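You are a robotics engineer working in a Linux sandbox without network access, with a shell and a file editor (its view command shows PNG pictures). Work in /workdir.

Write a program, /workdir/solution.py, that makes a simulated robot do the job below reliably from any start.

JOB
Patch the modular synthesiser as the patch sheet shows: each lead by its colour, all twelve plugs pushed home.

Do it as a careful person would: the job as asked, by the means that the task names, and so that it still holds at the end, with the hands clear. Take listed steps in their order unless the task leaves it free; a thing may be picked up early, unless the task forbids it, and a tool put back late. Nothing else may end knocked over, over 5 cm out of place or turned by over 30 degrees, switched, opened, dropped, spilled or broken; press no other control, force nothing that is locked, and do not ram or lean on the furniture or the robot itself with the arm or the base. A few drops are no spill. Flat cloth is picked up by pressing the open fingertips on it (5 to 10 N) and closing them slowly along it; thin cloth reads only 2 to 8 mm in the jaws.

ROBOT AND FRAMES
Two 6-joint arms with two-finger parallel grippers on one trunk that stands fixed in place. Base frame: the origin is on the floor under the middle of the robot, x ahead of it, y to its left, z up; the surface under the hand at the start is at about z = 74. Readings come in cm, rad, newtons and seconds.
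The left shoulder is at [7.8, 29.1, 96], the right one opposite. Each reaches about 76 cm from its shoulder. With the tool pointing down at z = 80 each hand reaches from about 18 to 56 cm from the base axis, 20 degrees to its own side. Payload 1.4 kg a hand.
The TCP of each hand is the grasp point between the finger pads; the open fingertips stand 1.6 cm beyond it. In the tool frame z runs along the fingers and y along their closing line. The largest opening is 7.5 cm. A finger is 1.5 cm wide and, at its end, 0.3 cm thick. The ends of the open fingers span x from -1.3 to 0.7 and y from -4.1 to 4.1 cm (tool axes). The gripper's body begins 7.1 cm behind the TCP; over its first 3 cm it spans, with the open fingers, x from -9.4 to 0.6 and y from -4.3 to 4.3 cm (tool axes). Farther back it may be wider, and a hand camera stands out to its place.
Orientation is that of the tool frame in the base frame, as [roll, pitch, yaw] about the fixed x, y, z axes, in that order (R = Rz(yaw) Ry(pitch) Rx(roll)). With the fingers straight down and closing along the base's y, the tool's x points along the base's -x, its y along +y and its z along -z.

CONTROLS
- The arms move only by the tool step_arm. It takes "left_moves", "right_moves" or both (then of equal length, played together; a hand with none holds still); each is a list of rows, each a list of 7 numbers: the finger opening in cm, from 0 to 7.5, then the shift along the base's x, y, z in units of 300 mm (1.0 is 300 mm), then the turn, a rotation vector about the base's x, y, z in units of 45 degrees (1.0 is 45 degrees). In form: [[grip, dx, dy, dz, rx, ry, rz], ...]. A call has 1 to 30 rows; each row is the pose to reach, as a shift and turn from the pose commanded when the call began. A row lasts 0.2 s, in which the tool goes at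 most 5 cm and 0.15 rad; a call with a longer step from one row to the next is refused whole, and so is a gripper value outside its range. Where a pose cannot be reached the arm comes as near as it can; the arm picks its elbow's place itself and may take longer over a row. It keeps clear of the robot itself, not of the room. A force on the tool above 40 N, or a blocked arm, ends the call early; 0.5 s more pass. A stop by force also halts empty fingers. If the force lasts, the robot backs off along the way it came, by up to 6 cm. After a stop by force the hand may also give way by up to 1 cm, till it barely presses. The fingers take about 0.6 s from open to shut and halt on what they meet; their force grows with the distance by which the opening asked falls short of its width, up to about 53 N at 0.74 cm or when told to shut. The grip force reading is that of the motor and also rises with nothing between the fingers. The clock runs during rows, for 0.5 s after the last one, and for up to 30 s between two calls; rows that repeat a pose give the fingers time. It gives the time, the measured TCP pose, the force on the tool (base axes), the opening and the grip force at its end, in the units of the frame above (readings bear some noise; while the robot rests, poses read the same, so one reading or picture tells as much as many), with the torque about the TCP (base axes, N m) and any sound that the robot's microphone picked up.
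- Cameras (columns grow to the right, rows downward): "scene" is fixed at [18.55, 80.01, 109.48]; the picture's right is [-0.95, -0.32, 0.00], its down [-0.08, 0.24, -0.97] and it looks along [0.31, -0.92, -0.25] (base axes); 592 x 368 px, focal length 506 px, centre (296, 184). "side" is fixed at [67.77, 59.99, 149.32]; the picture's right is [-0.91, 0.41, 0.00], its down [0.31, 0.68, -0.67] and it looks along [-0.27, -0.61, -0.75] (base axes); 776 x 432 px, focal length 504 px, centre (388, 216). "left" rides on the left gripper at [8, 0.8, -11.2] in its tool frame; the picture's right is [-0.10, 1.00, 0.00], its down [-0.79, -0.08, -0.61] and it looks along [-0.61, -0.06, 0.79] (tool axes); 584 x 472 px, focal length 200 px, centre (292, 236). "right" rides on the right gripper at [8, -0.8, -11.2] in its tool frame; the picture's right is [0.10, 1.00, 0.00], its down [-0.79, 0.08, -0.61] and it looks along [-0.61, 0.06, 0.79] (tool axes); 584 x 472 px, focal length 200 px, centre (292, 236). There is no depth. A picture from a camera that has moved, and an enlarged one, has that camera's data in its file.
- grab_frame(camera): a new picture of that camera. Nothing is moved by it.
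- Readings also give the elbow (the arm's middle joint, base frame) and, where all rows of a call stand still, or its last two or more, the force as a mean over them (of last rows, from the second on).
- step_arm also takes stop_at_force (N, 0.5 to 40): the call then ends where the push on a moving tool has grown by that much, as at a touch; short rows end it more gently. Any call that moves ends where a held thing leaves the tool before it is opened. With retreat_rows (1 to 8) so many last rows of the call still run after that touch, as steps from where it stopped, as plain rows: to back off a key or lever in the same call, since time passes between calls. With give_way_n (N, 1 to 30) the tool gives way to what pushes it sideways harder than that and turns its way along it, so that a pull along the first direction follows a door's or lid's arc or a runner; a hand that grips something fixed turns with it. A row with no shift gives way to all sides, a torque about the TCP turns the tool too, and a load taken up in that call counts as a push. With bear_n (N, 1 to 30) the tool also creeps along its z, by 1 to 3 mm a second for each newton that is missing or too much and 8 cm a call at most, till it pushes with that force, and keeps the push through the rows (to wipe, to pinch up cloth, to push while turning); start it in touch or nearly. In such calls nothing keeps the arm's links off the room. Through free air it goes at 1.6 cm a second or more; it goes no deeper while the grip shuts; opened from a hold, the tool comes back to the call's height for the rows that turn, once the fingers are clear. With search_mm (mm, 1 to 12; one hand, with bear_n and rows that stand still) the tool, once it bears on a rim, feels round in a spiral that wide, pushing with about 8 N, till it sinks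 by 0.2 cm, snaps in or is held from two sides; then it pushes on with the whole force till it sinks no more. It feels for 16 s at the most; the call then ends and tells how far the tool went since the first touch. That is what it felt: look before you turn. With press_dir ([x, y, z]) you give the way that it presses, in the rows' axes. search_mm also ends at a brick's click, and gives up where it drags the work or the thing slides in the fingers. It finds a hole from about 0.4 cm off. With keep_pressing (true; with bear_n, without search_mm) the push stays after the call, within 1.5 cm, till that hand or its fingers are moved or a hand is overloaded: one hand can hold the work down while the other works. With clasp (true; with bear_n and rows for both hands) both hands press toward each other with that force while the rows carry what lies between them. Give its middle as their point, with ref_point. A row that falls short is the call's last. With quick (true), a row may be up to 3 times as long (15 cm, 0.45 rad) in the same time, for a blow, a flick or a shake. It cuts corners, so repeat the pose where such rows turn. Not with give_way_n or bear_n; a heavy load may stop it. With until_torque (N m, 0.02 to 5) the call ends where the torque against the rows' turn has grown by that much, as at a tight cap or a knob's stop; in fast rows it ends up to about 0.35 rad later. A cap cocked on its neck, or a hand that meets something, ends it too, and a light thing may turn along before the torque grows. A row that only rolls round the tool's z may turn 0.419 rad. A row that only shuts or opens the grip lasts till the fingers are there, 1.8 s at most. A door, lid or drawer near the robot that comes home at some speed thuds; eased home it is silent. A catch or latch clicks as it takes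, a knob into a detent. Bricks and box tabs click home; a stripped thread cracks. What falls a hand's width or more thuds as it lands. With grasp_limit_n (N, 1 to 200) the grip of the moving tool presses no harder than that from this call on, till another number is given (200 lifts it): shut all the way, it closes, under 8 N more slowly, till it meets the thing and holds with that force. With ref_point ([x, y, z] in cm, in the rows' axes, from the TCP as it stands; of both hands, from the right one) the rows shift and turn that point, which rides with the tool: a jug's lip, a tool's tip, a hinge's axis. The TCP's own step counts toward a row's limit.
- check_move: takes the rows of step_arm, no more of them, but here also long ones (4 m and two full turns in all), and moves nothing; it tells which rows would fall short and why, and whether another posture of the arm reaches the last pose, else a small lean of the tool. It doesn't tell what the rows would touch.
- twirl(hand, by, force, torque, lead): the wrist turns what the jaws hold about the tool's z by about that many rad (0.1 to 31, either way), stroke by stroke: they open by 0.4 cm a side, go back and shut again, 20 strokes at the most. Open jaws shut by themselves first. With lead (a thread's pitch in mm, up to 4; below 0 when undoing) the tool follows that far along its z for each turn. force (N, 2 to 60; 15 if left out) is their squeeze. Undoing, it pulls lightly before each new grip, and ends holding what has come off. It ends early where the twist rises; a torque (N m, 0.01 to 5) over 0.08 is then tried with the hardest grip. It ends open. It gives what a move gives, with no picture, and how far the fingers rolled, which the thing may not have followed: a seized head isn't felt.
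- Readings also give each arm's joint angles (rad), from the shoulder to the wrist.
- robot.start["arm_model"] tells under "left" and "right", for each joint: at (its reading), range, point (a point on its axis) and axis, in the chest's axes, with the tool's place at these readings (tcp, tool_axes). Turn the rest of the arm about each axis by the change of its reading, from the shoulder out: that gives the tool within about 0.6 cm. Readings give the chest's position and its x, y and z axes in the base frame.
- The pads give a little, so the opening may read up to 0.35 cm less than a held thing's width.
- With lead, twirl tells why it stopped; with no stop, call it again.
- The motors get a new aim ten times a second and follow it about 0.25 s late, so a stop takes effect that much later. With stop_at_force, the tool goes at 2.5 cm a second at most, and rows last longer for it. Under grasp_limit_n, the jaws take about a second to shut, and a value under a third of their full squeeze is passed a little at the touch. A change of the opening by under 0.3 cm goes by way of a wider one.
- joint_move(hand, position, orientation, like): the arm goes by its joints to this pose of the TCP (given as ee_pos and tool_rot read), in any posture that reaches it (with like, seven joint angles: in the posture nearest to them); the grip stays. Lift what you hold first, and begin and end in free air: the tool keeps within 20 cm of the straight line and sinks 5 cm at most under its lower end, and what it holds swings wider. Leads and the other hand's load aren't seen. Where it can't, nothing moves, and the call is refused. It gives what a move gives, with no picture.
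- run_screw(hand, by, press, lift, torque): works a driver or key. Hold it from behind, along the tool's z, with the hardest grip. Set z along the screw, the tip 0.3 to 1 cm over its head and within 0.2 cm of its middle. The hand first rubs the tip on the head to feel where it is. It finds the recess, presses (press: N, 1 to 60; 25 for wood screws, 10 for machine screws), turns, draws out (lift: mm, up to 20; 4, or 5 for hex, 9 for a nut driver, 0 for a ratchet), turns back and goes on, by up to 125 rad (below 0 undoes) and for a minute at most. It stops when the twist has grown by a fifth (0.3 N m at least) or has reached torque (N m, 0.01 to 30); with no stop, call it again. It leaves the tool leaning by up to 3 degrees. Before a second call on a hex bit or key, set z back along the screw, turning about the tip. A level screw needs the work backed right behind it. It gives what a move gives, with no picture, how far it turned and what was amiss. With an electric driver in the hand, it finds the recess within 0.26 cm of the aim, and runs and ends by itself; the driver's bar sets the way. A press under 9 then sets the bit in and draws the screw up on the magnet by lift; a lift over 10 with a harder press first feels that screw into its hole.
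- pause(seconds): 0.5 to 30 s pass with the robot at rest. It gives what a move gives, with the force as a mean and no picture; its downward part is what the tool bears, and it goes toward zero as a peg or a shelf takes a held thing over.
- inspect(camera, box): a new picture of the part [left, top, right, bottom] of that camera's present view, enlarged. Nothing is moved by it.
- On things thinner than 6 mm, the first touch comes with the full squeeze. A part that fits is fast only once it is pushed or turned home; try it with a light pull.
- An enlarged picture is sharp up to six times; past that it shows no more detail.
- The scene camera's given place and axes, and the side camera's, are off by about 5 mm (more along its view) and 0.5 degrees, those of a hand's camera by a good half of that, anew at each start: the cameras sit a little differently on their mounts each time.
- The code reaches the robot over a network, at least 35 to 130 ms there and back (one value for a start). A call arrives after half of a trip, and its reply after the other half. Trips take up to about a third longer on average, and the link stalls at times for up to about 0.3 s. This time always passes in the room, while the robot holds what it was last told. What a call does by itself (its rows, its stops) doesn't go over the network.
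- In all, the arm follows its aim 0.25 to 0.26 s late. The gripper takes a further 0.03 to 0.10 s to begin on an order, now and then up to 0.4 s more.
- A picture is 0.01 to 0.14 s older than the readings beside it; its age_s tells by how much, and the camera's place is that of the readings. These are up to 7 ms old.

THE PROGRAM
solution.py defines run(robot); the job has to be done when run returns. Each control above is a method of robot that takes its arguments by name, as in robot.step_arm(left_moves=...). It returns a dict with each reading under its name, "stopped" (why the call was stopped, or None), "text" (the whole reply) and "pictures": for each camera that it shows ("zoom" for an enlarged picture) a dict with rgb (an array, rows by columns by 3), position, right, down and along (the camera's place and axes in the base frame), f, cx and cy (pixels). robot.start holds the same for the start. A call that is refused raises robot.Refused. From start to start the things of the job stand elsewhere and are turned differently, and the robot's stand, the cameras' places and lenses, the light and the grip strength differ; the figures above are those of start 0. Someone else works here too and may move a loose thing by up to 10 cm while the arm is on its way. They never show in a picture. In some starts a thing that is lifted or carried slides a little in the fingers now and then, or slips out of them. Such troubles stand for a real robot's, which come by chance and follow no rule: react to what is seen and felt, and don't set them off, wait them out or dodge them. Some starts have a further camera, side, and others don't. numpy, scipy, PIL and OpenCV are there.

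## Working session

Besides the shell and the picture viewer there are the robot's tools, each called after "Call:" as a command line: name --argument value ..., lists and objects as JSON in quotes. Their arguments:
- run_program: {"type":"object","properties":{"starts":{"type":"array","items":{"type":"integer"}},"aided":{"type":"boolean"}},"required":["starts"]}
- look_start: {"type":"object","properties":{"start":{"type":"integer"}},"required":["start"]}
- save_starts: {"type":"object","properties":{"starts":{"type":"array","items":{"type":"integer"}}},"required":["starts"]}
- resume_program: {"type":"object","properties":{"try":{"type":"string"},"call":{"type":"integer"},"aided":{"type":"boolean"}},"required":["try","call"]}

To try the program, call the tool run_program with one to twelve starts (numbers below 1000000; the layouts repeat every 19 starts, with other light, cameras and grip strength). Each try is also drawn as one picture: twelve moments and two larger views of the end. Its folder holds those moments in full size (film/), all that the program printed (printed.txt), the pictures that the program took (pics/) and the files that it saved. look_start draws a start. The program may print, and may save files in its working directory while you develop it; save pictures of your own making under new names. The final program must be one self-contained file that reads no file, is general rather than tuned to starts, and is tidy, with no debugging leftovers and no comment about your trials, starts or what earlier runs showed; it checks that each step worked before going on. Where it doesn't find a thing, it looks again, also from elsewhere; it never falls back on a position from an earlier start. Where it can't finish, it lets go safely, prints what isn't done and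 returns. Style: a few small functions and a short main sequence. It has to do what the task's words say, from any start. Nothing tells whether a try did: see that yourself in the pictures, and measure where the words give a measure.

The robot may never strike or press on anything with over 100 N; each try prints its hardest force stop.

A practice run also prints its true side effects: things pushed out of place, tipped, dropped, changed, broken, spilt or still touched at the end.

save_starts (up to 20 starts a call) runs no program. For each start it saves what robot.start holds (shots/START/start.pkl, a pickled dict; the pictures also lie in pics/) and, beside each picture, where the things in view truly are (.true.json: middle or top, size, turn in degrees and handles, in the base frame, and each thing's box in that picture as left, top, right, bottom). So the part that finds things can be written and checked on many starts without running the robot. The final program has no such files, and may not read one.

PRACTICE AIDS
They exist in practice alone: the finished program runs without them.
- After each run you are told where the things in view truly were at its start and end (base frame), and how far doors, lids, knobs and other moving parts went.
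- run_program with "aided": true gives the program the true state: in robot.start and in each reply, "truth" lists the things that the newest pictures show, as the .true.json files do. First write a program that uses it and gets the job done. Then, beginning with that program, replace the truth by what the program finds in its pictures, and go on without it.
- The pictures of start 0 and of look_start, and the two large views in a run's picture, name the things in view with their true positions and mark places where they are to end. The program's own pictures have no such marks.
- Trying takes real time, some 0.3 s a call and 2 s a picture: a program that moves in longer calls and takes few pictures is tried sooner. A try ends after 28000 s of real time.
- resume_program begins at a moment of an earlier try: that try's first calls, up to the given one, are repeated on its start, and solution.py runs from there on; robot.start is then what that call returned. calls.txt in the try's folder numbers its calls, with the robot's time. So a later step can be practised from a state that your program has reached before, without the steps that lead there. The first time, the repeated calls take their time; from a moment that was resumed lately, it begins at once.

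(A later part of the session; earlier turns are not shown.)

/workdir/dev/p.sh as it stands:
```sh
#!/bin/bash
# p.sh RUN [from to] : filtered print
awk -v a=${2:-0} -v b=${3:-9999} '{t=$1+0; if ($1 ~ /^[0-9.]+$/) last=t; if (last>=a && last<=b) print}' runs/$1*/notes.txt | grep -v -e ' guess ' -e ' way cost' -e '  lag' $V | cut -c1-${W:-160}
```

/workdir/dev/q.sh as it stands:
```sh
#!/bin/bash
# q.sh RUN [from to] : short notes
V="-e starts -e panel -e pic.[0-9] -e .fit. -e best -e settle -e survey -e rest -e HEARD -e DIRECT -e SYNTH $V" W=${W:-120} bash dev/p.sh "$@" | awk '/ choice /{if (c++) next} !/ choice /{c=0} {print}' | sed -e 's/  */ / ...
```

```bash
cd /workdir; cat src/c_arm.py src/d_plan.py
```

```text
# ---------------------------------------------------------------- the arms

BODY, NECK, PIN = (-0.15, 1.1), (-2.8, 0.45), (2.0, 0.35)  # where the jaws can take a plug: its z, and their width on it
PLAY = 1.1  # how much wider the jaws open
OPEN = BODY[1] + PLAY
TIPS = 12


class Trouble(Exception):
    """A step did not work."""


def gripper_spheres(hand, opening):
    """Spheres (x, y, z, radius) that outline the gripper in the tool frame; the first TIPS are on its fingertips.

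    An open fingertip has a radius below zero, as it may rest on what a plug lies on.
    """
    spheres = [(x, side * (gap / 2 + 0.3), 1.6, radius) for gap, radius in ((min(opening - PLAY, BODY[1]), 0), (opening, -0.3))
               for x in (-0.45, 0.7) for side in (1, -1)]
    for z in (0.5, -0.6, -1.6, -2.6, -3.6, -4.8, -6):
        back = np.interp(z, (-4.8, -3.1, 1.6), (-9.5, -5, -0.45))
        thickness = np.interp(z, (-5.3, -1, 1.6), (2.1, 0.65, 0.3))
        spheres += [(x, side * (opening / 2 + thickness), z, 0)
                    for x in np.linspace(back, 0.7, 2 + int(-back / 2)) for side in (1, -1)]
    spheres += [(*point, 0.2) for point in grid(np.linspace(-9.4, 0.6, 5), np.linspace(-4.3, 4.3, 4), [-7.1])]
    spheres += [(*point, 0.2) for point in grid([-9.4, -4.4, 0.6], [-4.3, 4.3], [-8.5, -10])]
    spheres += [(-4.4, 0, -12, 3.3), (-4.4, 0, -17, 6)]
    side = 0.8 if hand == "left" else -0.8
    return np.float32(spheres + [(1.5, side, -11.2, 0.7), (4.5, side, -11.2, 0.7), (8, side, -11.2, 1.6)])


def gravity_torques(points, axes, tool):
    """Roughly what the arm's weight puts on its second to fifth joint, in N m."""
    masses = ((1.4, points[..., 1:3, :].mean(-2), 2), (1.0, points[..., 2:4, :].mean(-2), 3),
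              (0.9, points[..., 4, :], 4), (0.7, tool.p - 7 * tool.R[..., 2], 6))
    return np.stack([sum(0.098 * kg * dot(axes[..., j, :], np.cross(Z, centre - points[..., j, :]))
                         for kg, centre, link in masses if link > j) for j in range(1, 5)], -1)


class Arm:
    """One arm, moved in the synth frame.

    The motors' readings are off by joint offsets, sag and a shift, and the camera sits askew on its mount. A Kalman
    filter learns these errors from each picture of the panel; its last six values take what is left, and fade as the
    arm moves.
    """
    OFFSETS, SAG, SHIFT, MOUNT, REST = slice(0, 6), slice(6, 10), slice(10, 13), slice(13, 19), slice(19, 25)
    PRIOR = np.repeat([0.04, 0.002, 0.01, 1.2, 0.006, 0.25, 0.004, 0.12], [6, 3, 1, 3, 3, 3, 3, 3])

    def __init__(self, rig, hand):
        self.rig, self.hand = rig, hand
        self.lens = Picture.of(rig.robot.start["pictures"][hand])
        self.mount = self.reading().inverse() @ self.lens.pose
        self.errors, self.doubt = np.zeros(len(self.PRIOR)), np.diag(self.PRIOR ** 2)
        self.aim, self.slack = self.joints(), SLACK.copy()
        self.opening, self.looks, self.grip = 7.5, 0, None

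    def reading(self):
        return Pose(np.array(self.rig.state[f"{self.hand}_ee_pos"]),
                    Rotation.from_euler("xyz", self.rig.state[f"{self.hand}_tool_rot"]).as_matrix())

    def joints(self):
        return joint_angles(self.hand, self.reading())

    def width(self):
        return self.rig.state[f"{self.hand}_gripper_width"]

    def joint_errors(self, q):
        sag = self.errors[self.SAG] * gravity_torques(*arm_chain(self.hand, q))
        return self.errors[self.OFFSETS] + sag @ np.eye(6)[1:5]

    def tool_error(self):
        return self.errors[self.REST] + np.r_[0, 0, 0, self.errors[self.SHIFT]]

    def pose(self, q=None):
        """The tool's true pose at these joint readings (by default the present ones)."""
        q = self.joints() if q is None else q
        return self.rig.synth.inverse() @ arm_chain(self.hand, q + self.joint_errors(q))[2].twisted(self.tool_error())

    def joints_for(self, tool):
        """What the joints read when the tool truly is at these poses."""
        q = joint_angles(self.hand, (self.rig.synth @ tool).twisted(-self.tool_error()))
        return q - self.joint_errors(q - self.errors[self.OFFSETS])

    def camera(self, tool=None):
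        return (tool or self.pose()) @ self.mount.twisted(self.errors[self.MOUNT])

    def error_slopes(self):
        """How each error twists the camera."""
        q = self.joints()
        points, axes, tool = arm_chain(self.hand, q + self.joint_errors(q))
        lens = (tool @ self.mount).p
        joints = np.hstack([axes, np.cross(axes, lens - points)]).T
        rest = np.eye(6)
        rest[3:, :3] = np.cross(np.eye(3), lens - tool.p).T
        slopes = [joints, joints[:, 1:5] * gravity_torques(points, axes, tool), np.eye(6)[:, 3:],
                  np.kron(np.eye(2), tool.R), rest]
        return np.kron(np.eye(2), self.rig.synth.R.T) @ np.hstack(slopes)

    def camera_doubt(self):
        """The covariance of the camera's twist."""
        slopes = self.error_slopes()
        return slopes @ self.doubt @ slopes.T

    def blind(self):
        """The part of the camera's picture that the gripper hides."""
        spheres, mask = gripper_spheres(self.hand, self.opening)[:-5, :3], np.zeros(self.lens.size[::-1], np.float32)
        for part in (spheres[:, 1] > 0, spheres[:, 1] < 0, spheres[:, 2] < -7):
            outline = np.int32(self.lens.pixels(spheres[part], self.mount))
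            cv2.fillConvexPoly(mask, cv2.convexHull(np.vstack([outline, outline + np.int32([0, 30])])), 1)
        return mask

    def zoom(self, at=None, radius=None):
        picture = self.rig.photograph(self.hand, replace(self.lens, pose=self.camera()), at, radius)
        relog(replace(picture, pose=self.camera()), '')  # DEV
        return replace(picture, pose=self.camera())

    def look(self):
        """A picture, and whether the panel was found in it; the arm's errors are learnt from that."""
        picture, slopes, expected = self.zoom(), self.error_slopes(), self.camera_doubt()
        found = picture.pose.p[2] > 2.5 and locate_camera(picture, expected + spread(0.002, 0.05), self.blind())
        if found:
            gain = self.doubt @ slopes.T @ np.linalg.inv(expected + 4 * found[1] + 1e-8 * np.eye(6))
            self.errors += gain @ found[0]
            self.doubt -= gain @ slopes @ self.doubt
            self.doubt = (self.doubt + self.doubt.T) / 2
            self.looks += 1
            picture.pose = self.camera()
        if found and picture.pose.p[2] > 15:
            picture.white = self.lens.white = grey_tint(picture)
        relog(picture, 'located' if found else 'UNLOCATED')  # DEV
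        return picture, bool(found)

    def play(self, rows, opening=None):
        """Play rows of joint angles; tells why the call was stopped, if it was."""
        self.opening = self.opening if opening is None else opening
        twists = arm_chain(self.hand, self.aim)[2].twist_to(arm_chain(self.hand, np.array(rows))[2])
        moves = np.column_stack([np.full(len(rows), self.opening), twists[:, 3:] / 30, twists[:, :3] / (np.pi / 4)])
        before = self.reading()
        self.rig.state = self.rig.robot.step_arm(**{f"{self.hand}_moves": moves.tolist()})
        stopped = self.rig.state["stopped"]
        self.rig.snaps += "snap" in str(self.rig.state.get("heard"))
        self.aim = self.joints() if stopped else rows[-1]
        moved = before.twist_to(self.reading())
        fade = np.ones(len(self.PRIOR))
        fade[self.REST] = np.exp(-norm(moved[:3]) / 0.8 - norm(moved[3:]) / 20 - 0.01)
        self.errors *= fade
        self.doubt = self.doubt * np.outer(fade, fade) + np.diag((1 - fade ** 2) * self.PRIOR ** 2)
        played(self, len(rows))  # DEV
        return stopped

    def halt(self):
        """Make the present pose the commanded one."""
        state, self.aim = self.rig.state, self.joints()
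        position, orientation, like = (list(state[f"{self.hand}_{name}"]) for name in ("ee_pos", "tool_rot", "joint angles"))
        with suppress(self.rig.robot.Refused):
            self.rig.state = self.rig.robot.joint_move(hand=self.hand, position=position, orientation=orientation, like=like)
            note('HALTED', 1e3 * (self.aim - self.joints()), self.rig.state['clock'] - state['clock'], self.rig.state['stopped'])  # DEV

    def behind(self, q):
        """How far the tool is from where it would be at these joint angles; a rad counts as 10 cm."""
        twist = arm_chain(self.hand, q)[2].twist_to(self.reading())
        return norm(twist[3:]) + 10 * norm(twist[:3])

    def steer(self, aims, speed=4.0, hold=0, leash=np.inf):
        """Lead the aim through these joint angles, by `speed` cm a row at most, and keep it for `hold` rows.

        Tells whether the arm came along, without a stop and within `leash` of its aim.
        """
        aims = np.vstack([self.aim, aims])
        fine = np.vstack([np.linspace(a, b, 10, endpoint=False) for a, b in zip(aims, aims[1:])] + [aims[-1]])
        tools = arm_chain(self.hand, fine)[2]
        steps = tools[:-1].twist_to(tools[1:])
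        times = np.r_[0, np.cumsum(np.maximum(norm(steps[:, :3]) / 0.135, norm(steps[:, 3:]) / speed) + 1e-6)]
        ticks = np.r_[np.linspace(0, times[-1], int(np.ceil(times[-1])) + 1)[1:], [times[-1]] * hold]
        rows = np.column_stack([np.interp(ticks, times, angles) for angles in fine.T])
        for part in np.array_split(rows, (len(rows) + 19) // 20):
            if self.play(part):
                return False
            if self.behind(self.aim) > leash:
                note('ASTRAY %.1f' % self.behind(self.aim), self.aim, self.joints())  # DEV
                self.halt()
                return False
        return True

    def leading(self, path):
        """Aims for a path of joint angles: each ahead of its joint by what the friction holds that back."""
        path = np.vstack([self.joints(), path])
        ahead = [np.clip(self.aim - path[0], -self.slack, self.slack)]
        for move in np.diff(path, axis=0):
            ahead.append(np.where(abs(move) > 0.0015, self.slack * np.sign(move), ahead[-1]))
        return (path + ahead)[1:]

    def follow(self, path, speed=4.0, hold=1):
        """Go through joint angles. From how far the arm then falls short, its load and friction are learnt."""
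        aims = self.leading(path)
        if not self.steer(aims, speed, hold, leash=4.6):
            raise Trouble(f"the {self.hand} arm was held up on its way")
        if (abs(path[-1] - self.joints()) > SLACK + 0.006).any():
            note('  rest', 1e3 * (path[-1] - self.joints()))  # DEV
            self.play([self.aim])
        short = path[-1] - self.joints()
        self.aim = self.aim - short / max(1.5, self.behind(path[-1]) / 1.1)
        self.slack += 0.15 * np.clip(short, -0.004, 0.004) * np.sign(aims[-1] - path[-1])
        self.slack = np.clip(self.slack, 0.4 * SLACK, 1.6 * SLACK)
        note('   short', 1e3 * short, 'slack', 1e3 * self.slack)  # DEV

    def move(self, goal, speed=2.0, hold=1):
        """Go straight to a pose."""
        start = self.pose()
        twist = start.twist_to(goal)
        shares = np.linspace(0, 1, 2 + int(norm(twist[3:]) / 2.5 + norm(twist[:3]) / 0.2))[1:]
        self.follow(limited(self.joints_for(start.twisted(np.outer(shares, twist)))), speed, hold)

    def settle(self, goal, tolerance, tries):
        """Go to a nearby pose, again and again until the fingertips rest within `tolerance` of their place."""
        for k in range(tries):
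            self.move(goal, speed=1.5)
            miss = (self.pose().outer(FINGERTIP[None]) - goal.outer(FINGERTIP[None]))[0]
            note('settle', k, -miss, np.degrees(self.pose().twist_to(goal)[:3]))  # DEV
            if norm(miss * [1, 1, 0.6]) < tolerance:
                break

    def pushing_aim(self, tool, force):
        """The aim with which the soft joints hold the tool at a pose while it pushes down with `force`."""
        q = self.joints_for(tool)
        points, axes, at = arm_chain(self.hand, q)
        return q - force * np.cross(axes, at.outer(FINGERTIP[None]) - points)[..., 2] / STIFFNESS

    def set_opening(self, opening):
        self.play([self.aim], opening)
        return self.width()


class Rig:
    """The robot, its last readings, and what is known of the synth."""

    def __init__(self, robot):
        self.robot, self.state = robot, robot.start
        self.synth = None  # its pose in the base frame
        self.fixed = None  # the name of the fixed camera that found it, and its view
        self.seated = {}  # jack: the colour of the plug in it
        self.arms = [Arm(self, hand) for hand in HANDS]
        self.busy = None  # the arm that is over the table
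        self.colour = None  # the lead that is being worked on
        self.lying = dict.fromkeys(LEADS, np.zeros((0, 3)))  # colour: points on top of that lead, before the synth
        self.snaps = 0  # how many plugs have been heard to snap in
        self.failures = self.carries = 0  # how many steps in a row have failed, or only laid a plug elsewhere
        self.random = np.random.default_rng(0)

    def jacks_of(self, colour):
        return [jack for jack, held in self.seated.items() if held == colour]

    def photograph(self, camera, view, at=None, radius=None):
        """A picture from a camera whose whole `view` is known, enlarged to show `radius` around the point `at`."""
        if at is None:
            reply = self.robot.grab_frame(camera=camera)
        else:
            half = view.size * np.clip(radius * view.scale(at) / view.size.min(), 1 / 12, 1 / 2)
            middle = np.clip(view.pixels(at[None])[0], half, view.size - half)
            box = [int(round(edge)) for edge in (*(middle - half), *(middle + half))]
            reply = self.robot.inspect(camera=camera, box=box)
        data = reply["pictures"][camera if at is None else "zoom"]
        tapped(reply); keep(camera, replace(Picture.of(data), pose=view.pose, white=view.white))  # DEV
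        return replace(Picture.of(data), pose=view.pose, white=view.white)


# ---------------------------------------------------------------- planning

ARCH = 11.0  # how high a plugged lead stands over the panel


def room_distance(rig, points, stand=18.0, spare=None):
    """How far points are from the table, the synth and its plugs (but the one in `spare`), and the things around."""
    points = np.float32(points)
    boxes = [CASE, ((3.2, -20.5, -9), (5, 20.5, 1.6)), ((-14, -36, -9), (11, -27, -2.5))]
    boxes += [(JACKS[jack] - 0.65, JACKS[jack] + [0.65, 0.65, 4.0]) for jack in rig.seated if jack != spare]
    in_base = np.float32(rig.synth.outer(points.reshape(-1, 3))).reshape(points.shape)
    in_base[..., 1] = abs(in_base[..., 1])
    return np.min([points[..., 2] - TABLE, 0.94 * (stand - points[..., 0]) + 0.34 * (points[..., 2] - TABLE),
                   box_distance(in_base, (-20, -1, 76), (17.5, 45.5, 86)), box_distance(in_base, (-2, 23, 76), (14, 37, 125)),
                   *(box_distance(points, *box) for box in boxes)], 0)
< truncated lines 285-329 >
...[[start, a, b, end] for a in first for b in last])
    along = np.concatenate([np.linspace(ways[:, k], ways[:, k + 1], count, axis=1) for k, count in enumerate((4, 12, 4))], 1)
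    tools = arm.pose(along.reshape(-1, 6))
    tools = Pose(tools.p.reshape(len(ways), -1, 3), tools.R.reshape(len(ways), -1, 3, 3))
    costs = norm(np.diff(tools.p, axis=1)).sum(1) / 25 + 1.5 * brushing(arm, tools).sum(1)
    if tether:
        costs += 2 * np.maximum(norm(tools.p - tether[0]).max(1) - tether[1], 0)
    best = np.inf, None
    for k in np.argsort(costs):
        if costs[k] < best[0]:
            room = clearances(arm, tools[k], arm.opening, stand=stand).min(1)
            wanted = np.minimum(np.minimum(room[0] + 0.4 * norm(tools.p[k] - tools.p[k, 0]), 3.5),
                                room[-1] + 0.4 * norm(tools.p[k] - tools.p[k, -1]))
            best = min(best, (costs[k] + 3 * np.maximum(wanted - room, 0).max(), k))
    note('way', 'cost %.1f (%.1f)' % (best[0], costs[best[1]]), offsets[best[1] // len(offsets)], offsets[best[1] % len(offsets)])  # DEV
    return ways[best[1], 1:]


def within_reach(arm, tool, shift):
    """The tool pose shifted by as much of `shift` as the arm can reach, but by a third of it at least."""
    tools = tool.shifted(np.outer(np.linspace(1, 1 / 3, 9), shift))
    return tools[np.argmax(np.minimum(joint_margin(arm.joints_for(tools)), -0.02))]


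def tipped_to_reach(arm, tool):
    """Joint angles for a tool pose that is tipped forward as far as the arm needs to reach it."""
    side = heading(arm.joints_for(tool)[0] + np.pi / 2) @ arm.rig.synth.R
    q = arm.joints_for(tool.twisted(np.outer(np.arange(0, -1.8, -0.1), np.r_[side, 0, 0, 0])))
    margin = np.minimum(q - EASY_LOW, EASY_HIGH - q)[:, :4].min(1)
    return limited(q[np.argmax(np.minimum(margin, 0.03))], EASY_LOW, EASY_HIGH)


def dangling(arm, tool):
    """Joint angles near a tool pose, at which the held lead hangs down where it would from that pose."""
    bend, aim = arm.grip.held.outer(-8 * Z[None]), tool
    for _ in range(2):
        aim = aim.shifted((tool.outer(bend) - arm.pose(tipped_to_reach(arm, aim)).outer(bend))[0] * [1, 1, 0])
    return tipped_to_reach(arm, aim)


def share_in_view(arm, tools, points):
    """How many of the points the camera shows from each tool pose, past the gripper and the case, from 0 to 1."""
    cameras = arm.camera(tools)
    pixels = arm.lens.pixels(points, cameras)
    sight = cameras.p[:, None] - points
    at_panel_height = points + sight * np.clip(-points[:, 2:] / np.maximum(sight[..., 2:], 0.1), 0, 1)
    past_case = (points[:, 2] > 0) | (box_distance(at_panel_height, *CASE) > 0.2)
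    return (arm.lens.shows(pixels, 25) & (sample(arm.blind(), pixels) == 0) & past_case).mean(1)


def plan_view(arm, targets, eye):
    """A tool pose from which the camera, about at `eye`, sees most of the targets past the gripper; and its merit."""
    rng, count = arm.rig.random, 5000
    q = rng.uniform(JOINT_LOW, JOINT_HIGH, (count, 6))
    toward = arm.rig.synth.outer(eye[None])[0] - SHOULDERS[arm.hand]
    q[:, :5] = q[:, :5] * [0, 0, 0, 0.65, 0.6] + [np.arctan2(toward[1], toward[0]), 0.5, 1.5, 0.5, 0]
    R = arm.rig.synth.R.T @ arm_chain(arm.hand, q)[2].R
    eyes = eye + rng.normal(0, [3, 5, 3], (count, 3))
    tools = Pose(eyes - R @ arm.mount.p, R)
    q = arm.joints_for(tools)
    tools, q, eyes = (values[joint_margin(q) > 0.05] for values in (tools, q, eyes))
    if not len(q):
        return None, -np.inf
    panel = np.minimum(share_in_view(arm, tools, np.array(list(JACKS.values())) + 0.1 * Z), 0.5)
    merit = 10 * share_in_view(arm, tools, targets) + 4 * panel - norm(eyes - eye) / 8 - 0.4 * abs(q - arm.joints()).max(1)
    best = np.argsort(-merit)[:60]
    merit = merit[best] + np.minimum(clearances(arm, tools[best]).min(1) - 6, 0) - 5 * brushing(arm, tools[best])
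    return tools[best[np.argmax(merit)]], merit.max()


@dataclass
class Grip:
    """A way to take a plug: its pose in the shut jaws, the tool's pose, the way back, the jaws' width open and shut."""
    arm: Arm
    plug: Pose
    held: Pose
    tool: Pose
    back: np.ndarray
    opening: float
    width: float
    merit: float


def held_plug(angle, depth, part=BODY):
    """A plug in the tool frame, at `angle` from the fingers toward the camera, their tips `depth` past its axis."""
    pin = np.stack([np.sin(angle), 0 * angle, np.cos(angle)], -1)
    side = np.cross(Y, pin)
    sunk = np.sign(angle) * (depth - 0.575 * abs(np.cos(angle)))
    return Pose(FINGERTIP - part[0] * pin + sunk[..., None] * side, np.stack([side, Y + 0 * pin, pin], -1))


def jaw_opening(part, skew):
    """How far the jaws open for a part of a plug that lies askew between them."""
    return (part[1] + PLAY + np.sin(abs(skew))) / np.cos(skew)


def spun(plug, rolls):
    return plug @ Pose(np.zeros((len(rolls), 3)), turn(np.outer(rolls, Z)))


def stand_behind(plug):
    """Where the patch sheet's stand may begin."""
    return max(18.0, plug.p[0] + 2.5)


def best_grip(arm, plug, angles, skew, bonus, part=BODY, spare=None):
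    """The best grip on a part of a plug, or None.

    It is sought over the roll about the plug, the plug's angle in the jaws (in the range `angles`, each worth
    bonus(angle)), the jaws' skew to the plug, the fingertips' depth, and a shift aside that keeps a finger off a wall.
    """
    rng, room = arm.rig.random, dict(spare=spare, stand=stand_behind(plug))
    low, high = np.array([[-4, 4], angles, [-skew, skew], [0.1 if skew else 0.25, 0.75], [-0.4, 0.4]]).T
    level = unit(np.cross(Z, plug.R[:, 2]))

    def grips(options):
        roll, angle, skews, depth, aside = options.T
        held, swivel = held_plug(angle, depth, part), turn(np.outer(skews, X))
        middle = (part[0] - 1.4 * np.maximum(abs(skews[:, None]) - 0.5, 0)) * Z
        lying = spun(plug, roll).shifted(np.outer(aside, level)) @ Pose(middle - part[0] * swivel[..., 2], swivel)
        tools = lying @ held.inverse()
        return held, tools, unit(lying.R[..., 0] * np.sign(angle)[:, None] - tools.R[..., 2] + 0.5 * Z)

    def merits(options):
        _, tools, back = grips(options)
        _, angle, skews, depth, aside = options.T
        q, rise = arm.joints_for(tools), tools.shifted(2.5 * back)
        margin = np.minimum(joint_margin(q), joint_margin(arm.joints_for(rise)) + 0.05)
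        opening = jaw_opening(part, np.median(abs(skews)))
        gaps = clearances(arm, tools, opening, **room)
        fault = (np.maximum(-gaps.min(1), 0) + 5 * np.maximum(-margin, 0)
                 + np.maximum(1.5 - room_distance(arm.rig, plug.p + 4 * back, **room), 0))
        tilt = tools.R[:, 2, 1]
        off_middle = abs(aside - 0.8 * tilt * (tools.R[..., 1] @ level))
        return (bonus(angle) + 4 * np.minimum(margin, 0.2) + np.interp(gaps[:, TIPS:].min(1), (0, 0.3, 0.7), (-1.5, 0.4, 1.4))
                + 4 * np.minimum(depth, 0.6) + 0.5 * depth - 1.5 * abs(skews) - 1.5 * off_middle - 10 * fault
                - abs(tilt) - 12 * abs(tilt) ** 3 - 2 * brushing(arm, tools) - 2.5 * treading(arm, tools, opening)
                - 0.1 * abs(q - arm.joints()).max(1)), fault

    options = rng.uniform(low, high, (12000 if skew else 3000, 5))
    reach = joint_margin(joint_angles(arm.hand, arm.rig.synth @ grips(options)[1]))
    options = options[(reach > -0.06) & (bonus(options[:, 1]) > -9)][:500]
    if not len(options):
        return None
    for size in (0.2, 0.12, 0.07, 0.04, 0.02):
        best = options[np.argsort(-merits(options)[0])[:8]]
        nearby = best[rng.integers(len(best), size=130)] + size * rng.normal(0, [0.7, 0.8, 1, 1.2, 2], (130, 5))
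        options = np.clip(np.vstack([best, nearby]), low, high)
    merit, fault = merits(options)
    k = np.argmax(merit)
    held, tool, back = (value[k] for value in grips(options))
    grip = Grip(arm, plug, held, tool, back, jaw_opening(part, options[k, 2]), part[1], merit[k])
    grip.text = ('NECK ' if part is NECK else 'PIN ' if part is PIN else '') + '%s phi%d tilt%d skew%d e%.2f aside%.2f gap%.2f fault%.2f m%.1f' % (arm.hand[0], np.degrees(options[k, 1]), np.degrees(np.arcsin(tool.R[2, 1])), np.degrees(options[k, 2]), options[k, 3], options[k, 4], clearances(arm, tool[None], grip.opening, **room)[0, TIPS:].min(), fault[k], merit[k]) + ' tr%.2f' % treading(arm, tool[None], grip.opening)[0]  # DEV
    return grip if fault[k] < (0.45 if skew else 0.05) else None


def close_view(grip):
    """A tool pose a little short of a grip, from which the camera shows most of the plug; and how much that is."""
    arm, side = grip.arm, unit(np.cross(Z, grip.plug.R[:, 2]))
    shifts = grid([5, 3.5, 2.5], [0, 2, 4], [0, -1.5, -3], [0, -1.5, 1.5])
    tools = grip.tool.shifted(shifts @ np.stack([grip.back, Z, *grip.tool.R.T[:2]]))
    outline = grip.plug.p + grid([-2.2, -1.2, -0.2, 0.6, 1.3], [-0.5, 0.5]) @ np.stack([grip.plug.R[:, 2], side])
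    gaps = clearances(arm, tools, grip.opening, stand=stand_behind(grip.plug)).min(1)
    shown, margin = share_in_view(arm, tools, outline), joint_margin(arm.joints_for(tools))
    best = np.argmax(6 * shown - 0.25 * norm(shifts - shifts[0]) + 3 * np.minimum(gaps, 1.5) + 20 * np.minimum(margin, 0.01))
    return tools[best], shown[best]


def panel_view(arm):
    """A raised tool pose, in much the present posture, from which the camera shows the panel."""
    q = arm.joints() + grid([-0.15, 0, 0.15], [-0.1, -0.2, -0.3, -0.45], [0, 0.2, 0.4], [-0.15, 0, 0.2], [0], [0])
    tools = arm.pose(limited(q, EASY_LOW, EASY_HIGH))
    panel = share_in_view(arm, tools, np.array(list(JACKS.values())) + 0.1 * Z)
    merit = (10 * np.minimum(panel, 0.5) + np.minimum(clearances(arm, tools).min(1), 3) - 2 * brushing(arm, tools)
             + 0.3 * np.minimum(arm.camera(tools).p[:, 2], 10) - 2 * norm(q - arm.joints()))
    note('panelview', (q - arm.joints())[np.argmax(merit)], panel[np.argmax(merit)], arm.camera(tools).p[np.argmax(merit)])  # DEV
    return tools[np.argmax(merit)]


def best_seat(arm, held, jack):
    """The best of a held plug's poses when it is home in a jack, and its merit."""
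    plugs = spun(home_pose(jack), np.radians(np.arange(0, 360, 6)))
    tools = plugs @ held.inverse()
    ahead = unit(tools.R[..., 2] * [1, 1, 0])
    plugs, tools, ahead = (values[ahead[:, 0] > 0] for values in (plugs, tools, ahead))
    margin = np.min([joint_margin(arm.joints_for(tools.shifted(by))) for by in (0 * Z, 6 * Z, -4 * ahead)]
                    + [joint_margin(arm.pushing_aim(tools, 18)) + 0.1], 0)
    gap = clearances(arm, tools, spare=jack)[:, TIPS:].min(1)
    merit = 4 * np.minimum(margin, 0.2) + 2 * np.minimum(gap - 0.9, 0) - 2 * brushing(arm, tools) + 0.8 * ahead[:, 0]
    merit[(margin < 0.01) | (gap < 0.1)] = -10
    return plugs[np.argmax(merit)], merit.max()


def inserting_grips(arm, plugs, jack, spare=None):
    """For each plug, the best grip with which the arm can both take it and push it into the jack, or None."""
    angles = np.radians([25, 40, 50, 57, 63, 68])
    worth = np.array([best_seat(arm, held_plug(angle, 0.55), jack)[1] for angle in angles])
    worth = np.where(worth > -10, worth - 3 * (angles - np.radians(48)) ** 2, -200)
    return [best_grip(arm, plug, angles[[0, -1]], 0, lambda angle: np.interp(angle, angles, worth), spare=spare)
            for plug in plugs]


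def carrying_grips(arm, plug):
    """The best grips on a plug's body, on its neck and on its pin, each if there is one."""
    grips = (best_grip(arm, plug, (-2.6, 2.6), 0.9, lambda angle: -20.0 * (abs(angle) < 0.4)),
             best_grip(arm, plug, (-1.6, 2.4), 0.5, lambda angle: -20.0 * (abs(angle) < 0.4) - 0.8, NECK),
             best_grip(arm, plug, (2.0, 2.6), 0.4, lambda angle: 0 * angle - 1.8, PIN))
    return [grip for grip in grips if grip]


def ease(arm, tools):
    """The merit of tool poses: within reach, and clear of the room and the leads."""
    margin, gap = joint_margin(arm.joints_for(tools)), clearances(arm, tools)[:, TIPS:].min(1)
    return (np.interp(margin, (-0.11, -0.1, 0, 0.2), (-40, -2.5, 0, 0.8)) + 6 * np.minimum(gap - 0.5, 0)
            - 2 * brushing(arm, tools) - treading(arm, tools))


def places_by_jack(jack, length):
    """Places on the table and headings for a lead's second plug, drawn out from the first one's jack; their merits."""
    reach, yaw, bend = grid(length - np.array([7, 9, 11]), np.radians(np.arange(100, 261, 5)), np.arange(-2, 3) * 0.35).T
    places = JACKS[jack] + reach[:, None] * heading(yaw)
    merit = np.interp(places[:, 0], (-26, -18.5, -10, -9), (-20, 0, -1.5, -20))
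    return places, heading(yaw + bend), merit + 0.3 * (reach - length + 7) - 1.5 * abs(bend)


def places_in_lane(rig, colour):
    """The same for a loose lead. It is to lie along the synth's front, inside those that are plugged in before it."""
    (_, length, *jacks), rank = LEADS[colour], list(LEADS).index(colour)
    x, y, yaw = grid(np.arange(-18, -9), np.arange(-23, 24, 2), np.radians(np.r_[-98:-81:4, 82:99:4])).T
    places = np.stack([x, y, 0 * x], 1)
    cables = places[:, None] - np.linspace(0, length + 8, 7)[:, None] * heading(yaw)[:, None]
    aside = cables[..., 1].mean(1) - np.mean([JACKS[jack][1] for jack in jacks])
    apart = np.minimum(gap_to_leads(rig, cables, list(LEADS)[:rank])[0], 2).mean(1)
    merit = (apart - 0.1 * abs(aside) - 0.1 * abs(x + 16 - rank)
             - 0.5 * abs(cables[:, -1, 0] + 13 - 0.75 * rank) - np.maximum(abs(cables[:, -1, 1]) - 23, 0))
    return places, heading(yaw), merit - 2


def best_place(grip, colour):
    """Where to lay a held plug, clear of other leads, so that it can be taken again for inserting; and the merit."""
    arm, rig = grip.arm, grip.arm.rig
    jacks = rig.jacks_of(colour)
    places, pins, merit = places_by_jack(jacks[0], LEADS[colour][1]) if jacks else places_in_lane(rig, colour)
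    places[:, 2] = TABLE + PLUG_RADIUS
    plugs = Pose(places, np.stack([Z + 0 * pins, np.cross(pins, Z), pins], -1))
    laid = plugs @ Pose(0 * Z, turn(np.pi * Z * (grip.held.R[0, 2] < 0)))
    apart = gap_to_leads(rig, plugs.outer(np.outer([-1, 0.7], Z)), [other for other in LEADS if other != colour])[0]
    merit += 1.3 * np.minimum(apart.min(1), 2.2) - np.maximum(abs(places[:, 1]) - 23, 0)
    some = np.argsort(40 * (joint_margin(arm.joints_for(laid @ grip.held.inverse())) < -0.1) - merit)[:200]
    regrips = [Pose(0 * Z, turn(roll * Z)) @ held_plug(angle, 0.5).inverse() for angle, roll in grid([1, 1.18], [-0.2, 0, 0.2])]
    again = [ease(other, plugs[some] @ regrip) - (other is not arm) for other in rig.arms for regrip in regrips]
    merit = merit[some] + ease(arm, laid[some] @ grip.held.inverse()) + np.max(again, 0).clip(-7)
    merit += rig.random.normal(0, 0.3 * rig.carries, len(merit))
    note('place', plugs.p[some[np.argmax(merit)]], pins[some[np.argmax(merit)]], '%.1f' % merit.max())  # DEV
    return laid[some[np.argmax(merit)]], merit.max()
```

```bash
cd /workdir; V="-e short -e way -e guess -e place -e lag -e pulled -e CYCLE -e closeview" bash dev/q.sh 024_start222 900 1090; echo; V="-e short -e way -e guess -e lag -e CYCLE -e closeview" bash dev/q.sh 024_start225 250 410
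```

```text
 905.5 close blue [-15.83 9.71 -4.4] [-0.73 0.69 0.] | err [-0.17 -0.31 0.] tilt 90/90
 910.8 width 1.1 [-0. -0.02 0.06]
 917.4 ===== plug_in blue 1
 920.3 lying {'orange': 1, 'red': 0, 'yellow': 0, 'blue': 596, 'green': 551, 'purple': 825}
 920.3 found blue [-17.57 8.49 -4.39] [-0.78 0.62 -0.] | err [-0.26 -0.22 0.01] tilt 90/90
 920.3 choice 4.5 l phi68 tilt15 skew0 e0.40 aside-0.20 gap0.74 fault0.00 m3.3 tr0.00 OSC PULSE [-17.57 8.49 -4.39]
 923.9 close blue [-17.61 8.49 -4.4] [-0.78 0.62 -0.] | err [-0.31 -0.22 0.] tilt 90/90
 929.1 width 1.08 [-0.11 0.33 -0.06]
 935.6 in hand blue [-0.14 8.4 6.17] [-0.03 0.01 -1.] | err [-0.26 -0.25 -0.03] tilt 2/1
 937.5 from side blue [0.05 8.75 3.35] [-0. 0. -1.] | err [-0.24 -0.17 -0.05] tilt 0/1
 937.5 held phi 69 [-0.19 0.03 -0.3]
 937.5 lean 0 gap 1.04 (1.04)
 946.3 pushed [-0.2 0.17 -0.46] [0.9, 2.3, 16.6] 1
 950.1 SEATED OSC PULSE blue [0. 8.75 1.] [-0. 0. -1.] | err [-0.22 -0.25 0.] tilt 0/1
 950.1 ===== plug_in green 0
 953.6 lying {'orange': 3, 'red': 0, 'yellow': 0, 'blue': 0, 'green': 624, 'purple': 820}
 953.6 found green [-10.47 22.82 -4.39] [-0.46 0.89 0.] | err [-0.31 -0.21 0.01] tilt 90/90
 953.6 found green [-9.18 -5.14 -4.4] [-0.01 -1. -0.] | err [-0.16 -0.24 0.] tilt 90/90
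 953.6 choice 2.8 l phi-75 tilt0 skew-2 e0.59 aside-0.02 gap0.76 fault0.00 m3.4 tr0.46 None [-9.18 -5.14 -4.4]
 966.3 close green [-9.2 -5.17 -4.4] [-0.01 -1. -0.] | err [-0.17 -0.27 0.] tilt 90/90
 971.5 width 1.06 [0.14 -0.21 -0.12]
 995.4 ===== plug_in green 0
 999.6 lying {'orange': 7, 'red': 0, 'yellow': 0, 'blue': 0, 'green': 641, 'purple': 884}
 999.6 found green [-10.98 21.01 -4.4] [-0.12 0.99 -0.] | err [-0.19 -0.15 -0.1] tilt 90/85
 999.6 found green [-12.35 -6.35 -4.4] [0.57 -0.82 0.01] | err [-0.13 -0.25 0.] tilt 89/90
 999.6 choice 4.5 r phi63 tilt-8 skew0 e0.47 aside0.06 gap0.84 fault0.00 m4.5 tr0.00 FILTER CUTOFF [-12.35 -6.35 -4.
1016.5 close green [-12.4 -6.31 -4.4] [0.58 -0.82 -0.] | err [-0.17 -0.21 0.] tilt 90/90
1026.1 width 1.06 [1.21 0.13 -0.42]
1032.9 UNLOCATED
1035.0 UNLOCATED
1037.3 in hand green [-23.85 -5.53 3.1] [0.06 -0.09 -0.99] | err [0.09 -0.23 0.2] tilt 6/6
1039.8 from side green [-23.5 -5.46 2.1] [0.12 -0.04 -0.99] | err [-0.08 -0.34 0.1] tilt 7/9
1039.8 held phi 67 [0.1 0. -0.84]
1039.8 PRINT Trouble: the green plug isn't seen to sit well in the jaws
1043.3 ===== plug_in green 0
1058.2 lying {'orange': 0, 'red': 0, 'yellow': 0, 'blue': 0, 'green': 0, 'purple': 909}
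1067.7 lying {'orange': 0, 'red': 0, 'yellow': 0, 'blue': 0, 'green': 0, 'purple': 878}
1077.3 lying {'orange': 5, 'red': 0, 'yellow': 0, 'blue': 0, 'green': 0, 'purple': 913}
1081.5 PRINT Trouble: no loose green plug is in view
1088.4 ===== plug_in green 0

 251.6 UNLOCATED
 256.2 close orange [-13.35 -12.03 -4.] [-0.58 0.75 -0.31]
 261.3 width 1.05 [0.43 0.05 0.02]
 263.1 place [-14.49 -8.37 -4.4] [-0.97 0.26 0.] -6.7
 271.2 ===== plug_in orange 1
 274.6 lying {'orange': 276, 'red': 407, 'yellow': 517, 'blue': 665, 'green': 670, 'purple': 587}
 274.6 found orange [-14.77 -7.54 -4.32] [-0.74 0.67 -0.]
 274.6 place [-14.49 -8.37 -4.4] [-0.82 0.57 0.] -6.5
 274.6 place [-14.49 -8.37 -4.4] [-0.82 0.57 0.] -6.6
 274.6 place [-14.94 -13.56 -4.4] [-1. -0.09 0.] -6.5
 274.6 place [-11.49 -21.89 -4.4] [-1. 0. 0.] -5.9
 274.6 place [-14.49 -8.37 -4.4] [-0.82 0.57 0.] -6.7
 274.6 place [-11.49 -21.89 -4.4] [-0.94 -0.34 0.] -5.3
 274.6 choice 0.1 l phi102 tilt-7 skew3 e0.57 aside0.12 gap2.02 fault0.00 m4.0 tr0.18 None [-14.77 -7.54 -4.32]
 280.2 close orange [-14.8 -7.55 -4.23] [-0.72 0.67 -0.17]
 280.2 place [-10.61 -1.64 -4.4] [-0.09 1. 0.] -8.4
 280.2 place [-14.1 -7.12 -4.4] [-0.94 0.34 0.] -6.6
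 280.2 place [-15. -12.25 -4.4] [-1. 0. 0.] -6.2
 280.2 place [-14.94 -10.94 -4.4] [-1. 0.09 0.] -6.7
 280.2 place [-14.49 -8.37 -4.4] [-0.97 0.26 0.] -6.7
 280.2 place [-15. -12.25 -4.4] [-1. 0. 0.] -6.4
 280.2 choice 0.2 NECK l phi97 tilt0 skew0 e0.65 aside0.01 gap2.60 fault0.00 m4.1 tr0.00 None [-14.8 -7.55 -4.23]
 284.5 close orange [-14.74 -7.56 -4.31] [-0.72 0.67 -0.17]
 290.8 width 0.46 [0.01 -0.03 -0.01]
 292.4 place [-14.49 -8.37 -4.4] [-0.82 0.57 0.] -6.9
 301.5 ===== plug_in orange 1
 305.4 lying {'orange': 214, 'red': 458, 'yellow': 571, 'blue': 727, 'green': 630, 'purple': 593}
 305.4 found orange [-14.46 -8.23 -4.34] [-0.78 0.62 -0.]
 305.4 place [-14.49 -8.37 -4.4] [-0.97 0.26 0.] -5.4
 305.4 place [-14.49 -8.37 -4.4] [-1. -0.09 0.] -5.7
 305.4 place [-10.63 -15.1 -4.4] [-1. 0.09 0.] -6.5
 305.4 place [-14.49 -8.37 -4.4] [-0.97 0.26 0.] -6.4
 305.4 place [-14.49 -16.13 -4.4] [-0.97 -0.26 0.] -5.8
 305.4 place [-10.61 -22.86 -4.4] [-1. -0.09 0.] -5.5
 305.4 choice -0.7 l phi118 tilt0 skew36 e0.64 aside0.02 gap1.93 fault0.00 m3.8 tr0.01 None [-14.46 -8.23 -4.34]
 311.3 close orange [-14.38 -8.21 -4.12] [-0.76 0.63 -0.16]
 317.9 width 1.06 [0.28 -0.9 0.09]
 320.6 place [-14.49 -8.37 -4.4] [-0.97 0.26 0.] -6.2
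 327.6 ===== plug_in orange 1
 330.1 lying {'orange': 227, 'red': 534, 'yellow': 618, 'blue': 772, 'green': 658, 'purple': 635}
 330.1 found orange [-14.73 -8.12 -4.27] [-0.77 0.63 -0.12]
 330.1 place [-14.49 -8.37 -4.4] [-0.97 0.26 0.] -5.9
 330.1 place [-14.77 -9.65 -4.4] [-0.64 0.77 0.] -5.3
 330.1 place [-14.94 -13.56 -4.4] [-1. -0.09 0.] -5.3
 330.1 place [-14.77 -9.65 -4.4] [-0.87 -0.5 0.] -5.6
 330.1 place [-14.77 -9.65 -4.4] [-0.98 0.17 0.] -5.0
 330.1 place [-10.63 -15.1 -4.4] [-0.91 0.42 0.] -5.4
 330.1 choice -1.6 NECK l phi111 tilt-6 skew0 e0.60 aside0.09 gap2.18 fault0.00 m3.9 tr0.00 None [-14.73 -8.12 -4.27
 336.4 close orange [-14.72 -8.07 -4.12] [-0.76 0.63 -0.15]
 341.6 width 0.44 [-0.04 0.19 -0.02]
 343.0 place [-13.59 -5.91 -4.4] [-0.91 0.42 0.] -5.8
 351.4 ===== AFRESH orange 1
 351.4 AGAIN FILTER OUT l phi49 tilt0 skew0 e0.75 aside0.00 gap2.16 fault0.00 m6.5 tr0.00
 360.0 width 1.07 [0.02 0. -0.12]
 361.4 pulled 6 [0.06 -0.06 0.29] 1.07 [3.1, -1.8, -6.0]
 362.6 pulled 10 [0.1 -0.11 0.39] 1.07 [-1.6, -1.2, -7.7]
 363.9 pulled 14 [2.67 -2.91 8.25] 1.07 [0.3, -0.8, 0.1]
 365.5 place [-17. 23. -4.4] [-0.07 1. 0.] -6.9
 388.6 ===== plug_in orange 0
 391.8 lying {'orange': 0, 'red': 353, 'yellow': 860, 'blue': 989, 'green': 509, 'purple': 742}
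 398.3 lying {'orange': 0, 'red': 410, 'yellow': 841, 'blue': 992, 'green': 493, 'purple': 646}
 404.3 lying {'orange': 0, 'red': 466, 'yellow': 889, 'blue': 994, 'green': 423, 'purple': 652}
 407.4 PRINT Trouble: no loose orange plug is in view
 407.4 ===== plug_in orange 0
```

```bash
cd /workdir; sed -n 17,65p src/d_plan.py; cat dev/multi.py; cat dev/p.sh
```

```text
                   *(box_distance(points, *box) for box in boxes)], 0)


def clearances(arm, tools, opening=OPEN, **room):
    """How far each sphere of the gripper is from the room, at each pose."""
    spheres = gripper_spheres(arm.hand, opening)
    return room_distance(arm.rig, tools.outer(spheres[:, :3]), **room) - spheres[:, 3]


def brushing(arm, tools):
    """How deep the gripper is among the plugged leads' arches, at each pose. The camera may hook one and counts most."""
    spheres = gripper_spheres(arm.hand, OPEN)
    spheres = np.vstack([spheres[-3:] + [0, 0, 0, 1], spheres[-4::-3]])
    weights = np.r_[0.5, 0.5, 0.5, np.full(len(spheres) - 3, 1 / len(spheres))]
    points, depth = np.float32(tools.outer(spheres[:, :3])), np.zeros(tools.p.shape[:-1])
    for colour in LEADS:
        ends = np.array([JACKS[jack] for jack in arm.rig.jacks_of(colour)])
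        if len(ends) == 2:
            inside = spheres[:, 3] - box_distance(points, ends.min(0) - [2, 2, 0], ends.max(0) + [2, 2, ARCH])
            depth += np.clip(inside, 0, 2) @ weights
    return depth


def gap_to_leads(rig, points, colours):
    """How far points are, across the table, from the loose leads of these colours; and how high the nearest is there."""
    lying = np.vstack([[99, 0, TABLE]] + [rig.lying[colour] for colour in colours if not rig.jacks_of(colour)])
    gaps, nearest = cKDTree(lying[:, :2]).query(points[..., :2])
    return gaps, lying[nearest, 2]


def treading(arm, tools, opening=OPEN):
    """How deep the open gripper would tread into the other loose leads, at each pose."""
    points = tools.outer(gripper_spheres(arm.hand, opening)[4:, :3])
    low, depths = points[..., 2] < TABLE + 1.4, np.zeros(points.shape[:-1])
    gaps, tops = gap_to_leads(arm.rig, points[low], [colour for colour in LEADS if colour != arm.rig.colour])
    depths[low] = np.clip(tops + 0.1 - points[low][:, 2], 0, 1.2) * np.interp(gaps, (0.2, 0.9), (1, 0))
    return depths.max(-1)


def plan_way(arm, goal, tether=None, stand=18.0):
    """Joint angles that lead to a tool pose, clear of the room; a tether (place, length) keeps the fingertips near."""
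    start, end = arm.joints(), limited(arm.joints_for(goal))
    offsets = np.vstack([grid([0, -5], [0], [0, 3, 7, 12, 18]), [-10, 0, 3]])
    first, last = (limited(arm.joints_for(pose.shifted(offsets)), np.minimum(EASY_LOW, q), np.maximum(EASY_HIGH, q))
                   for pose, q in ((arm.pose(), start), (goal, end)))
    ways = np.array([[start, a, b, end] for a in first for b in last])
    along = np.concatenate([np.linspace(ways[:, k], ways[:, k + 1], count, axis=1) for k, count in enumerate((4, 12, 4))], 1)
    tools = arm.pose(along.reshape(-1, 6))
    tools = Pose(tools.p.reshape(len(ways), -1, 3), tools.R.reshape(len(ways), -1, 3, 3))
#!/usr/bin/env python3
# multi.py RUNPREFIX start:idx ... montage over runs
import sys; sys.path.insert(0,'/workdir/dev')
exec(open('/workdir/dev/lib.py').read())
C={}; ims=[]; names=[]
for a in sys.argv[2:]:
    s,ii=a.split(':')
    L=C.setdefault(s,None) or readlog(f'{sys.argv[1]}_start{s}'); C[s]=L
    for i in map(int,ii.split(',')):
        p=pic(L[i]); o=(255*(p.rgb/255.)**.7).astype(np.uint8).copy()
        for f in L[i]['fits'][-1:]: draw_plug(p,Pose(*f['plug']),f['ok'],o,1.2)
        o=cv2.resize(o,None,fx=584/o.shape[1],fy=584/o.shape[1],interpolation=cv2.INTER_AREA)
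        ims.append(o); names.append(f"{s}:{i} {L[i]['tag']} {L[i]['clock']:.0f}s")
n=len(ims); cols=min(n,2 if n==4 else 3 if n<=6 else 4 if n<=12 else 5 if n<=20 else 6)
save('a',mont(ims,cols,min(1,1700/584/cols),names))
#!/bin/bash
# p.sh RUN [from to] : filtered print
awk -v a=${2:-0} -v b=${3:-9999} '{t=$1+0; if ($1 ~ /^[0-9.]+$/) last=t; if (last>=a && last<=b) print}' runs/$1*/notes.txt | grep -v -e ' guess ' -e ' way cost' -e '  lag' $V | cut -c1-${W:-160}
```

```bash
cd /workdir; V="-e short -e way -e guess -e lag -e CYCLE -e closeview -e place -e pulled -e lying -e held" bash dev/q.sh 024_start225 0 255; sed -n 1,75p src/a_geom.py
```

```text
 7.3 ===== fetch orange 0
 19.3 found orange [13.47 -11.69 -4.37] [0.06 -1. 0.]
 23.9 found orange [11.94 14.6 -4.37] [-0.06 1. -0.]
 23.9 found orange [13.54 -11.74 -4.4] [0.07 -1. -0.]
 23.9 choice 4.2 l phi112 tilt-1 skew0 e0.60 aside0.01 gap1.12 fault0.00 m4.8 tr0.00 None [11.94 14.6 -4.37]
 31.6 close orange [11.94 14.58 -4.39] [-0.06 1. 0.]
 37.1 width 1.07 [-0.15 -0.06 -0.02]
 58.9 ===== fetch orange 0
 63.1 found orange [-16.04 -18.46 -4.38] [0.22 -0.98 -0.]
 63.1 found orange [-17.93 7.25 -4.33] [-0.43 0.9 -0.]
 63.1 ===== fetch green 0
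 70.9 found green [16.74 27.02 -4.4] [0.02 1. -0.] | err [0.54 -0.53 0.] tilt 90/90
 70.9 found green [16.4 -1.34 -4.4] [-0. -1. -0.] | err [0.6 -0.47 0.] tilt 90/90
 70.9 choice 4.1 l phi110 tilt0 skew1 e0.59 aside-0.00 gap0.83 fault0.00 m4.7 tr0.00 None [16.74 27.02 -4.4]
 77.6 close green [16.8 26.99 -4.4] [0.01 1. -0.] | err [0.6 -0.57 0.] tilt 90/90
 86.0 width 1.05 [-0.06 0.05 0.01]
 110.0 ===== fetch green 0
 113.9 found green [-13.12 10.79 -3.86] [-0.4 0.89 -0.21] | err [0.52 -0.84 0.54] tilt 78/90
 113.9 found green [-12.07 -16.84 -4.4] [0.15 -0.98 -0.16] | err [0.7 -0.76 0.] tilt 81/90
 113.9 ===== plug_in orange 0
 118.0 found orange [-16.02 -18.47 -4.37] [0.22 -0.98 -0.]
 118.0 found orange [-17.91 7.23 -4.36] [-0.44 0.9 -0.]
 118.0 choice 5.1 l phi67 tilt8 skew0 e0.51 aside-0.12 gap1.10 fault0.00 m5.0 tr0.15 FILTER OUT [-17.91 7.23 -4.36]
 124.5 close orange [-17.95 7.21 -4.09] [-0.44 0.9 -0.]
 129.8 width 1.01 [-0.14 -0.19 0.]
 135.2 in hand orange [0.21 -12.11 6.75] [0.03 0.02 -1.]
 138.1 from side orange [-0.06 -12.18 3.59] [0.08 0. -1.]
 138.1 lean 0 gap 1.49 (1.49)
 158.4 STOP  5 (left hand): blocked
 158.4 pushed [0.11 -0.03 0.07] [0.8, -0.2, 0.3] 1
 162.7 SEATED FILTER OUT orange [0. -12.25 1.] [0. 0. -1.]
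 162.7 ===== AFRESH orange 1
 162.7 AGAIN FILTER OUT l phi50 tilt0 skew0 e0.75 aside-0.00 gap2.12 fault0.00 m6.5 tr0.00
 170.5 width 1.05 [0.04 0.05 -0.17]
 198.4 ===== plug_in orange 0
 203.0 found orange [-14.07 15.89 -4.4] [-0.27 0.96 -0.]
 203.0 found orange [-14.27 -8.61 -4.36] [0.32 -0.95 0.]
 203.0 choice 3.9 l phi67 tilt0 skew0 e0.60 aside0.05 gap0.68 fault0.00 m4.6 tr0.50 FILTER OUT [-14.07 15.89 -4.4]
 208.5 close orange [-14.06 15.89 -4.36] [-0.27 0.96 -0.]
 213.8 width 1.07 [-0.06 0.16 -0.08]
 220.1 in hand orange [0.31 -12.02 6.06] [-0.03 0.01 -1.]
 222.0 from side orange [-0.13 -12.5 3.61] [-0. -0.01 -1.]
 222.0 lean 0 gap 1.53 (1.53)
 231.9 STOP  5 (left hand): blocked
 231.9 pushed [0.06 0.04 0.02] [1.0, -0.1, -0.8] 1
 236.6 SEATED FILTER OUT orange [0. -12.25 1.] [-0. -0. -1.]
 236.6 ===== plug_in orange 1
 240.1 found orange [-13.43 -11.98 -4.33] [-0.63 0.78 -0.]
 240.1 choice 1.2 l phi136 tilt2 skew3 e0.60 aside-0.04 gap1.49 fault0.00 m3.8 tr0.33 None [-13.43 -11.98 -4.33]
 246.4 close orange [-13.35 -12.16 -4.06] [-0.58 0.74 -0.35]
 246.4 choice 1.4 l phi114 tilt11 skew12 e0.66 aside-0.15 gap1.24 fault0.00 m4.3 tr0.00 None [-13.35 -12.16 -4.06]
 251.6 UNLOCATED
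"""Patch the modular synthesiser as its patch sheet shows.

Lengths are in cm. Work is planned in the synth frame: the origin lies on the panel in the middle of the rear row
of jacks, x points to the rear, y to the left and z up.
"""
from contextlib import suppress
from dataclasses import dataclass, replace
from itertools import chain

import cv2
import numpy as np
from scipy.spatial import cKDTree
from scipy.spatial.transform import Rotation

X, Y, Z = np.eye(3)
HANDS = ("left", "right")

# The patch: each lead's hue (degrees), length, and two jacks, in an order in which no plug bars the way to a later one.
LEADS = {"orange": (24, 22, "FILTER OUT", "AMP IN"), "red": (1.5, 22, "SEQ PITCH", "OSC PITCH"),
         "yellow": (49, 28, "ENV GATE", "SEQ GATE"), "blue": (223.5, 32, "OSC PULSE", "FILTER IN"),
         "green": (136, 24, "LFO SINE", "FILTER CUTOFF"), "purple": (264, 34, "ENV OUT", "AMP LEVEL")}

# The synthesiser.
MODULES = {"SEQ": ("CLOCK", "PITCH", "GATE"), "OSC": ("PITCH", "PULSE", "SINE"), "ENV": ("GATE", "PEAK", "OUT"),
           "LFO": ("RESET", "RAMP", "SINE"), "FILTER": ("IN", "OUT", "CUTOFF"), "AMP": ("IN", "OUT", "LEVEL")}
JACKS = {f"{module} {name}": np.array([x, 17.5 - 7 * m + y, 0.0])
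         for m, (module, names) in enumerate(MODULES.items())
         for name, (x, y) in zip(names, ((0, 1.75), (0, -1.75), (-3.4, 0)))}
DARK_MODULES = (0, 3)
PANEL_FRONT, PANEL_REAR = -5.52, 7.93
CASE = (-5.8, -22.3, -9), (8.1, 22.3, 0)
TABLE = -5.0
TABLE_HEIGHT = 74.0

# A plug's pose has z along the pin and its origin FACE behind the front face. The profile is the radius by z.
FACE, PIN_LENGTH, PLUG_RADIUS = 1.0, 1.4, 0.6
TIP = (FACE + PIN_LENGTH) * Z
PLUG_PROFILE = ((-2.45, -2.4, -1.62, -1.6, -1.2, FACE), (0.2, 0.265, 0.38, 0.45, 0.6, 0.6))
LOOSE = 0.25  # a plug that stands higher than this above the panel is not home
ROUNDS = 3

# The arms.
SHOULDERS = {"left": np.array([6.0, 30.0, 96.0]), "right": np.array([6.0, -30.0, 96.0])}
SHOULDER_OFFSET, UPPER_ARM, FOREARM, FOREARM_BEND, WRIST_LINK = 2.0, 26.4, 25.225, 0.2402, 7.4
WRIST_TO_TCP = np.array([4.4, 0.0, 16.63])
FINGERTIP = np.array([0.125, 0.0, 1.6])
JOINT_LOW = np.array([-2.5, -1.5, 0.47, -1.51, -1.35, -2.03])
JOINT_HIGH = np.array([2.5, 2.0, 3.02, 1.51, 1.35, 2.03])
EASY_LOW, EASY_HIGH = JOINT_LOW + [0, 0, 0.08, 0.11, 0, 0], JOINT_HIGH - [0, 0, 0, 0.11, 0, 0]  # for passing through
SLACK = np.array([0.005, 0.0135, 0.009, 0.006, 0.008, 0.0065])  # rad by which friction keeps each joint behind its aim
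STIFFNESS = np.array([8000, 8000, 8000, 1000, 1000, 1000])  # N cm / rad


# ---------------------------------------------------------------- geometry

def norm(v):
    return np.linalg.norm(v, axis=-1)


def unit(v):
    return v / (norm(v)[..., None] + 1e-12)


def dot(a, b):
    return (a * b).sum(-1)


def heading(angle):
    return np.stack([np.cos(angle), np.sin(angle), 0 * angle], -1)


def turn(rotvec):
    return Rotation.from_rotvec(rotvec).as_matrix()
```

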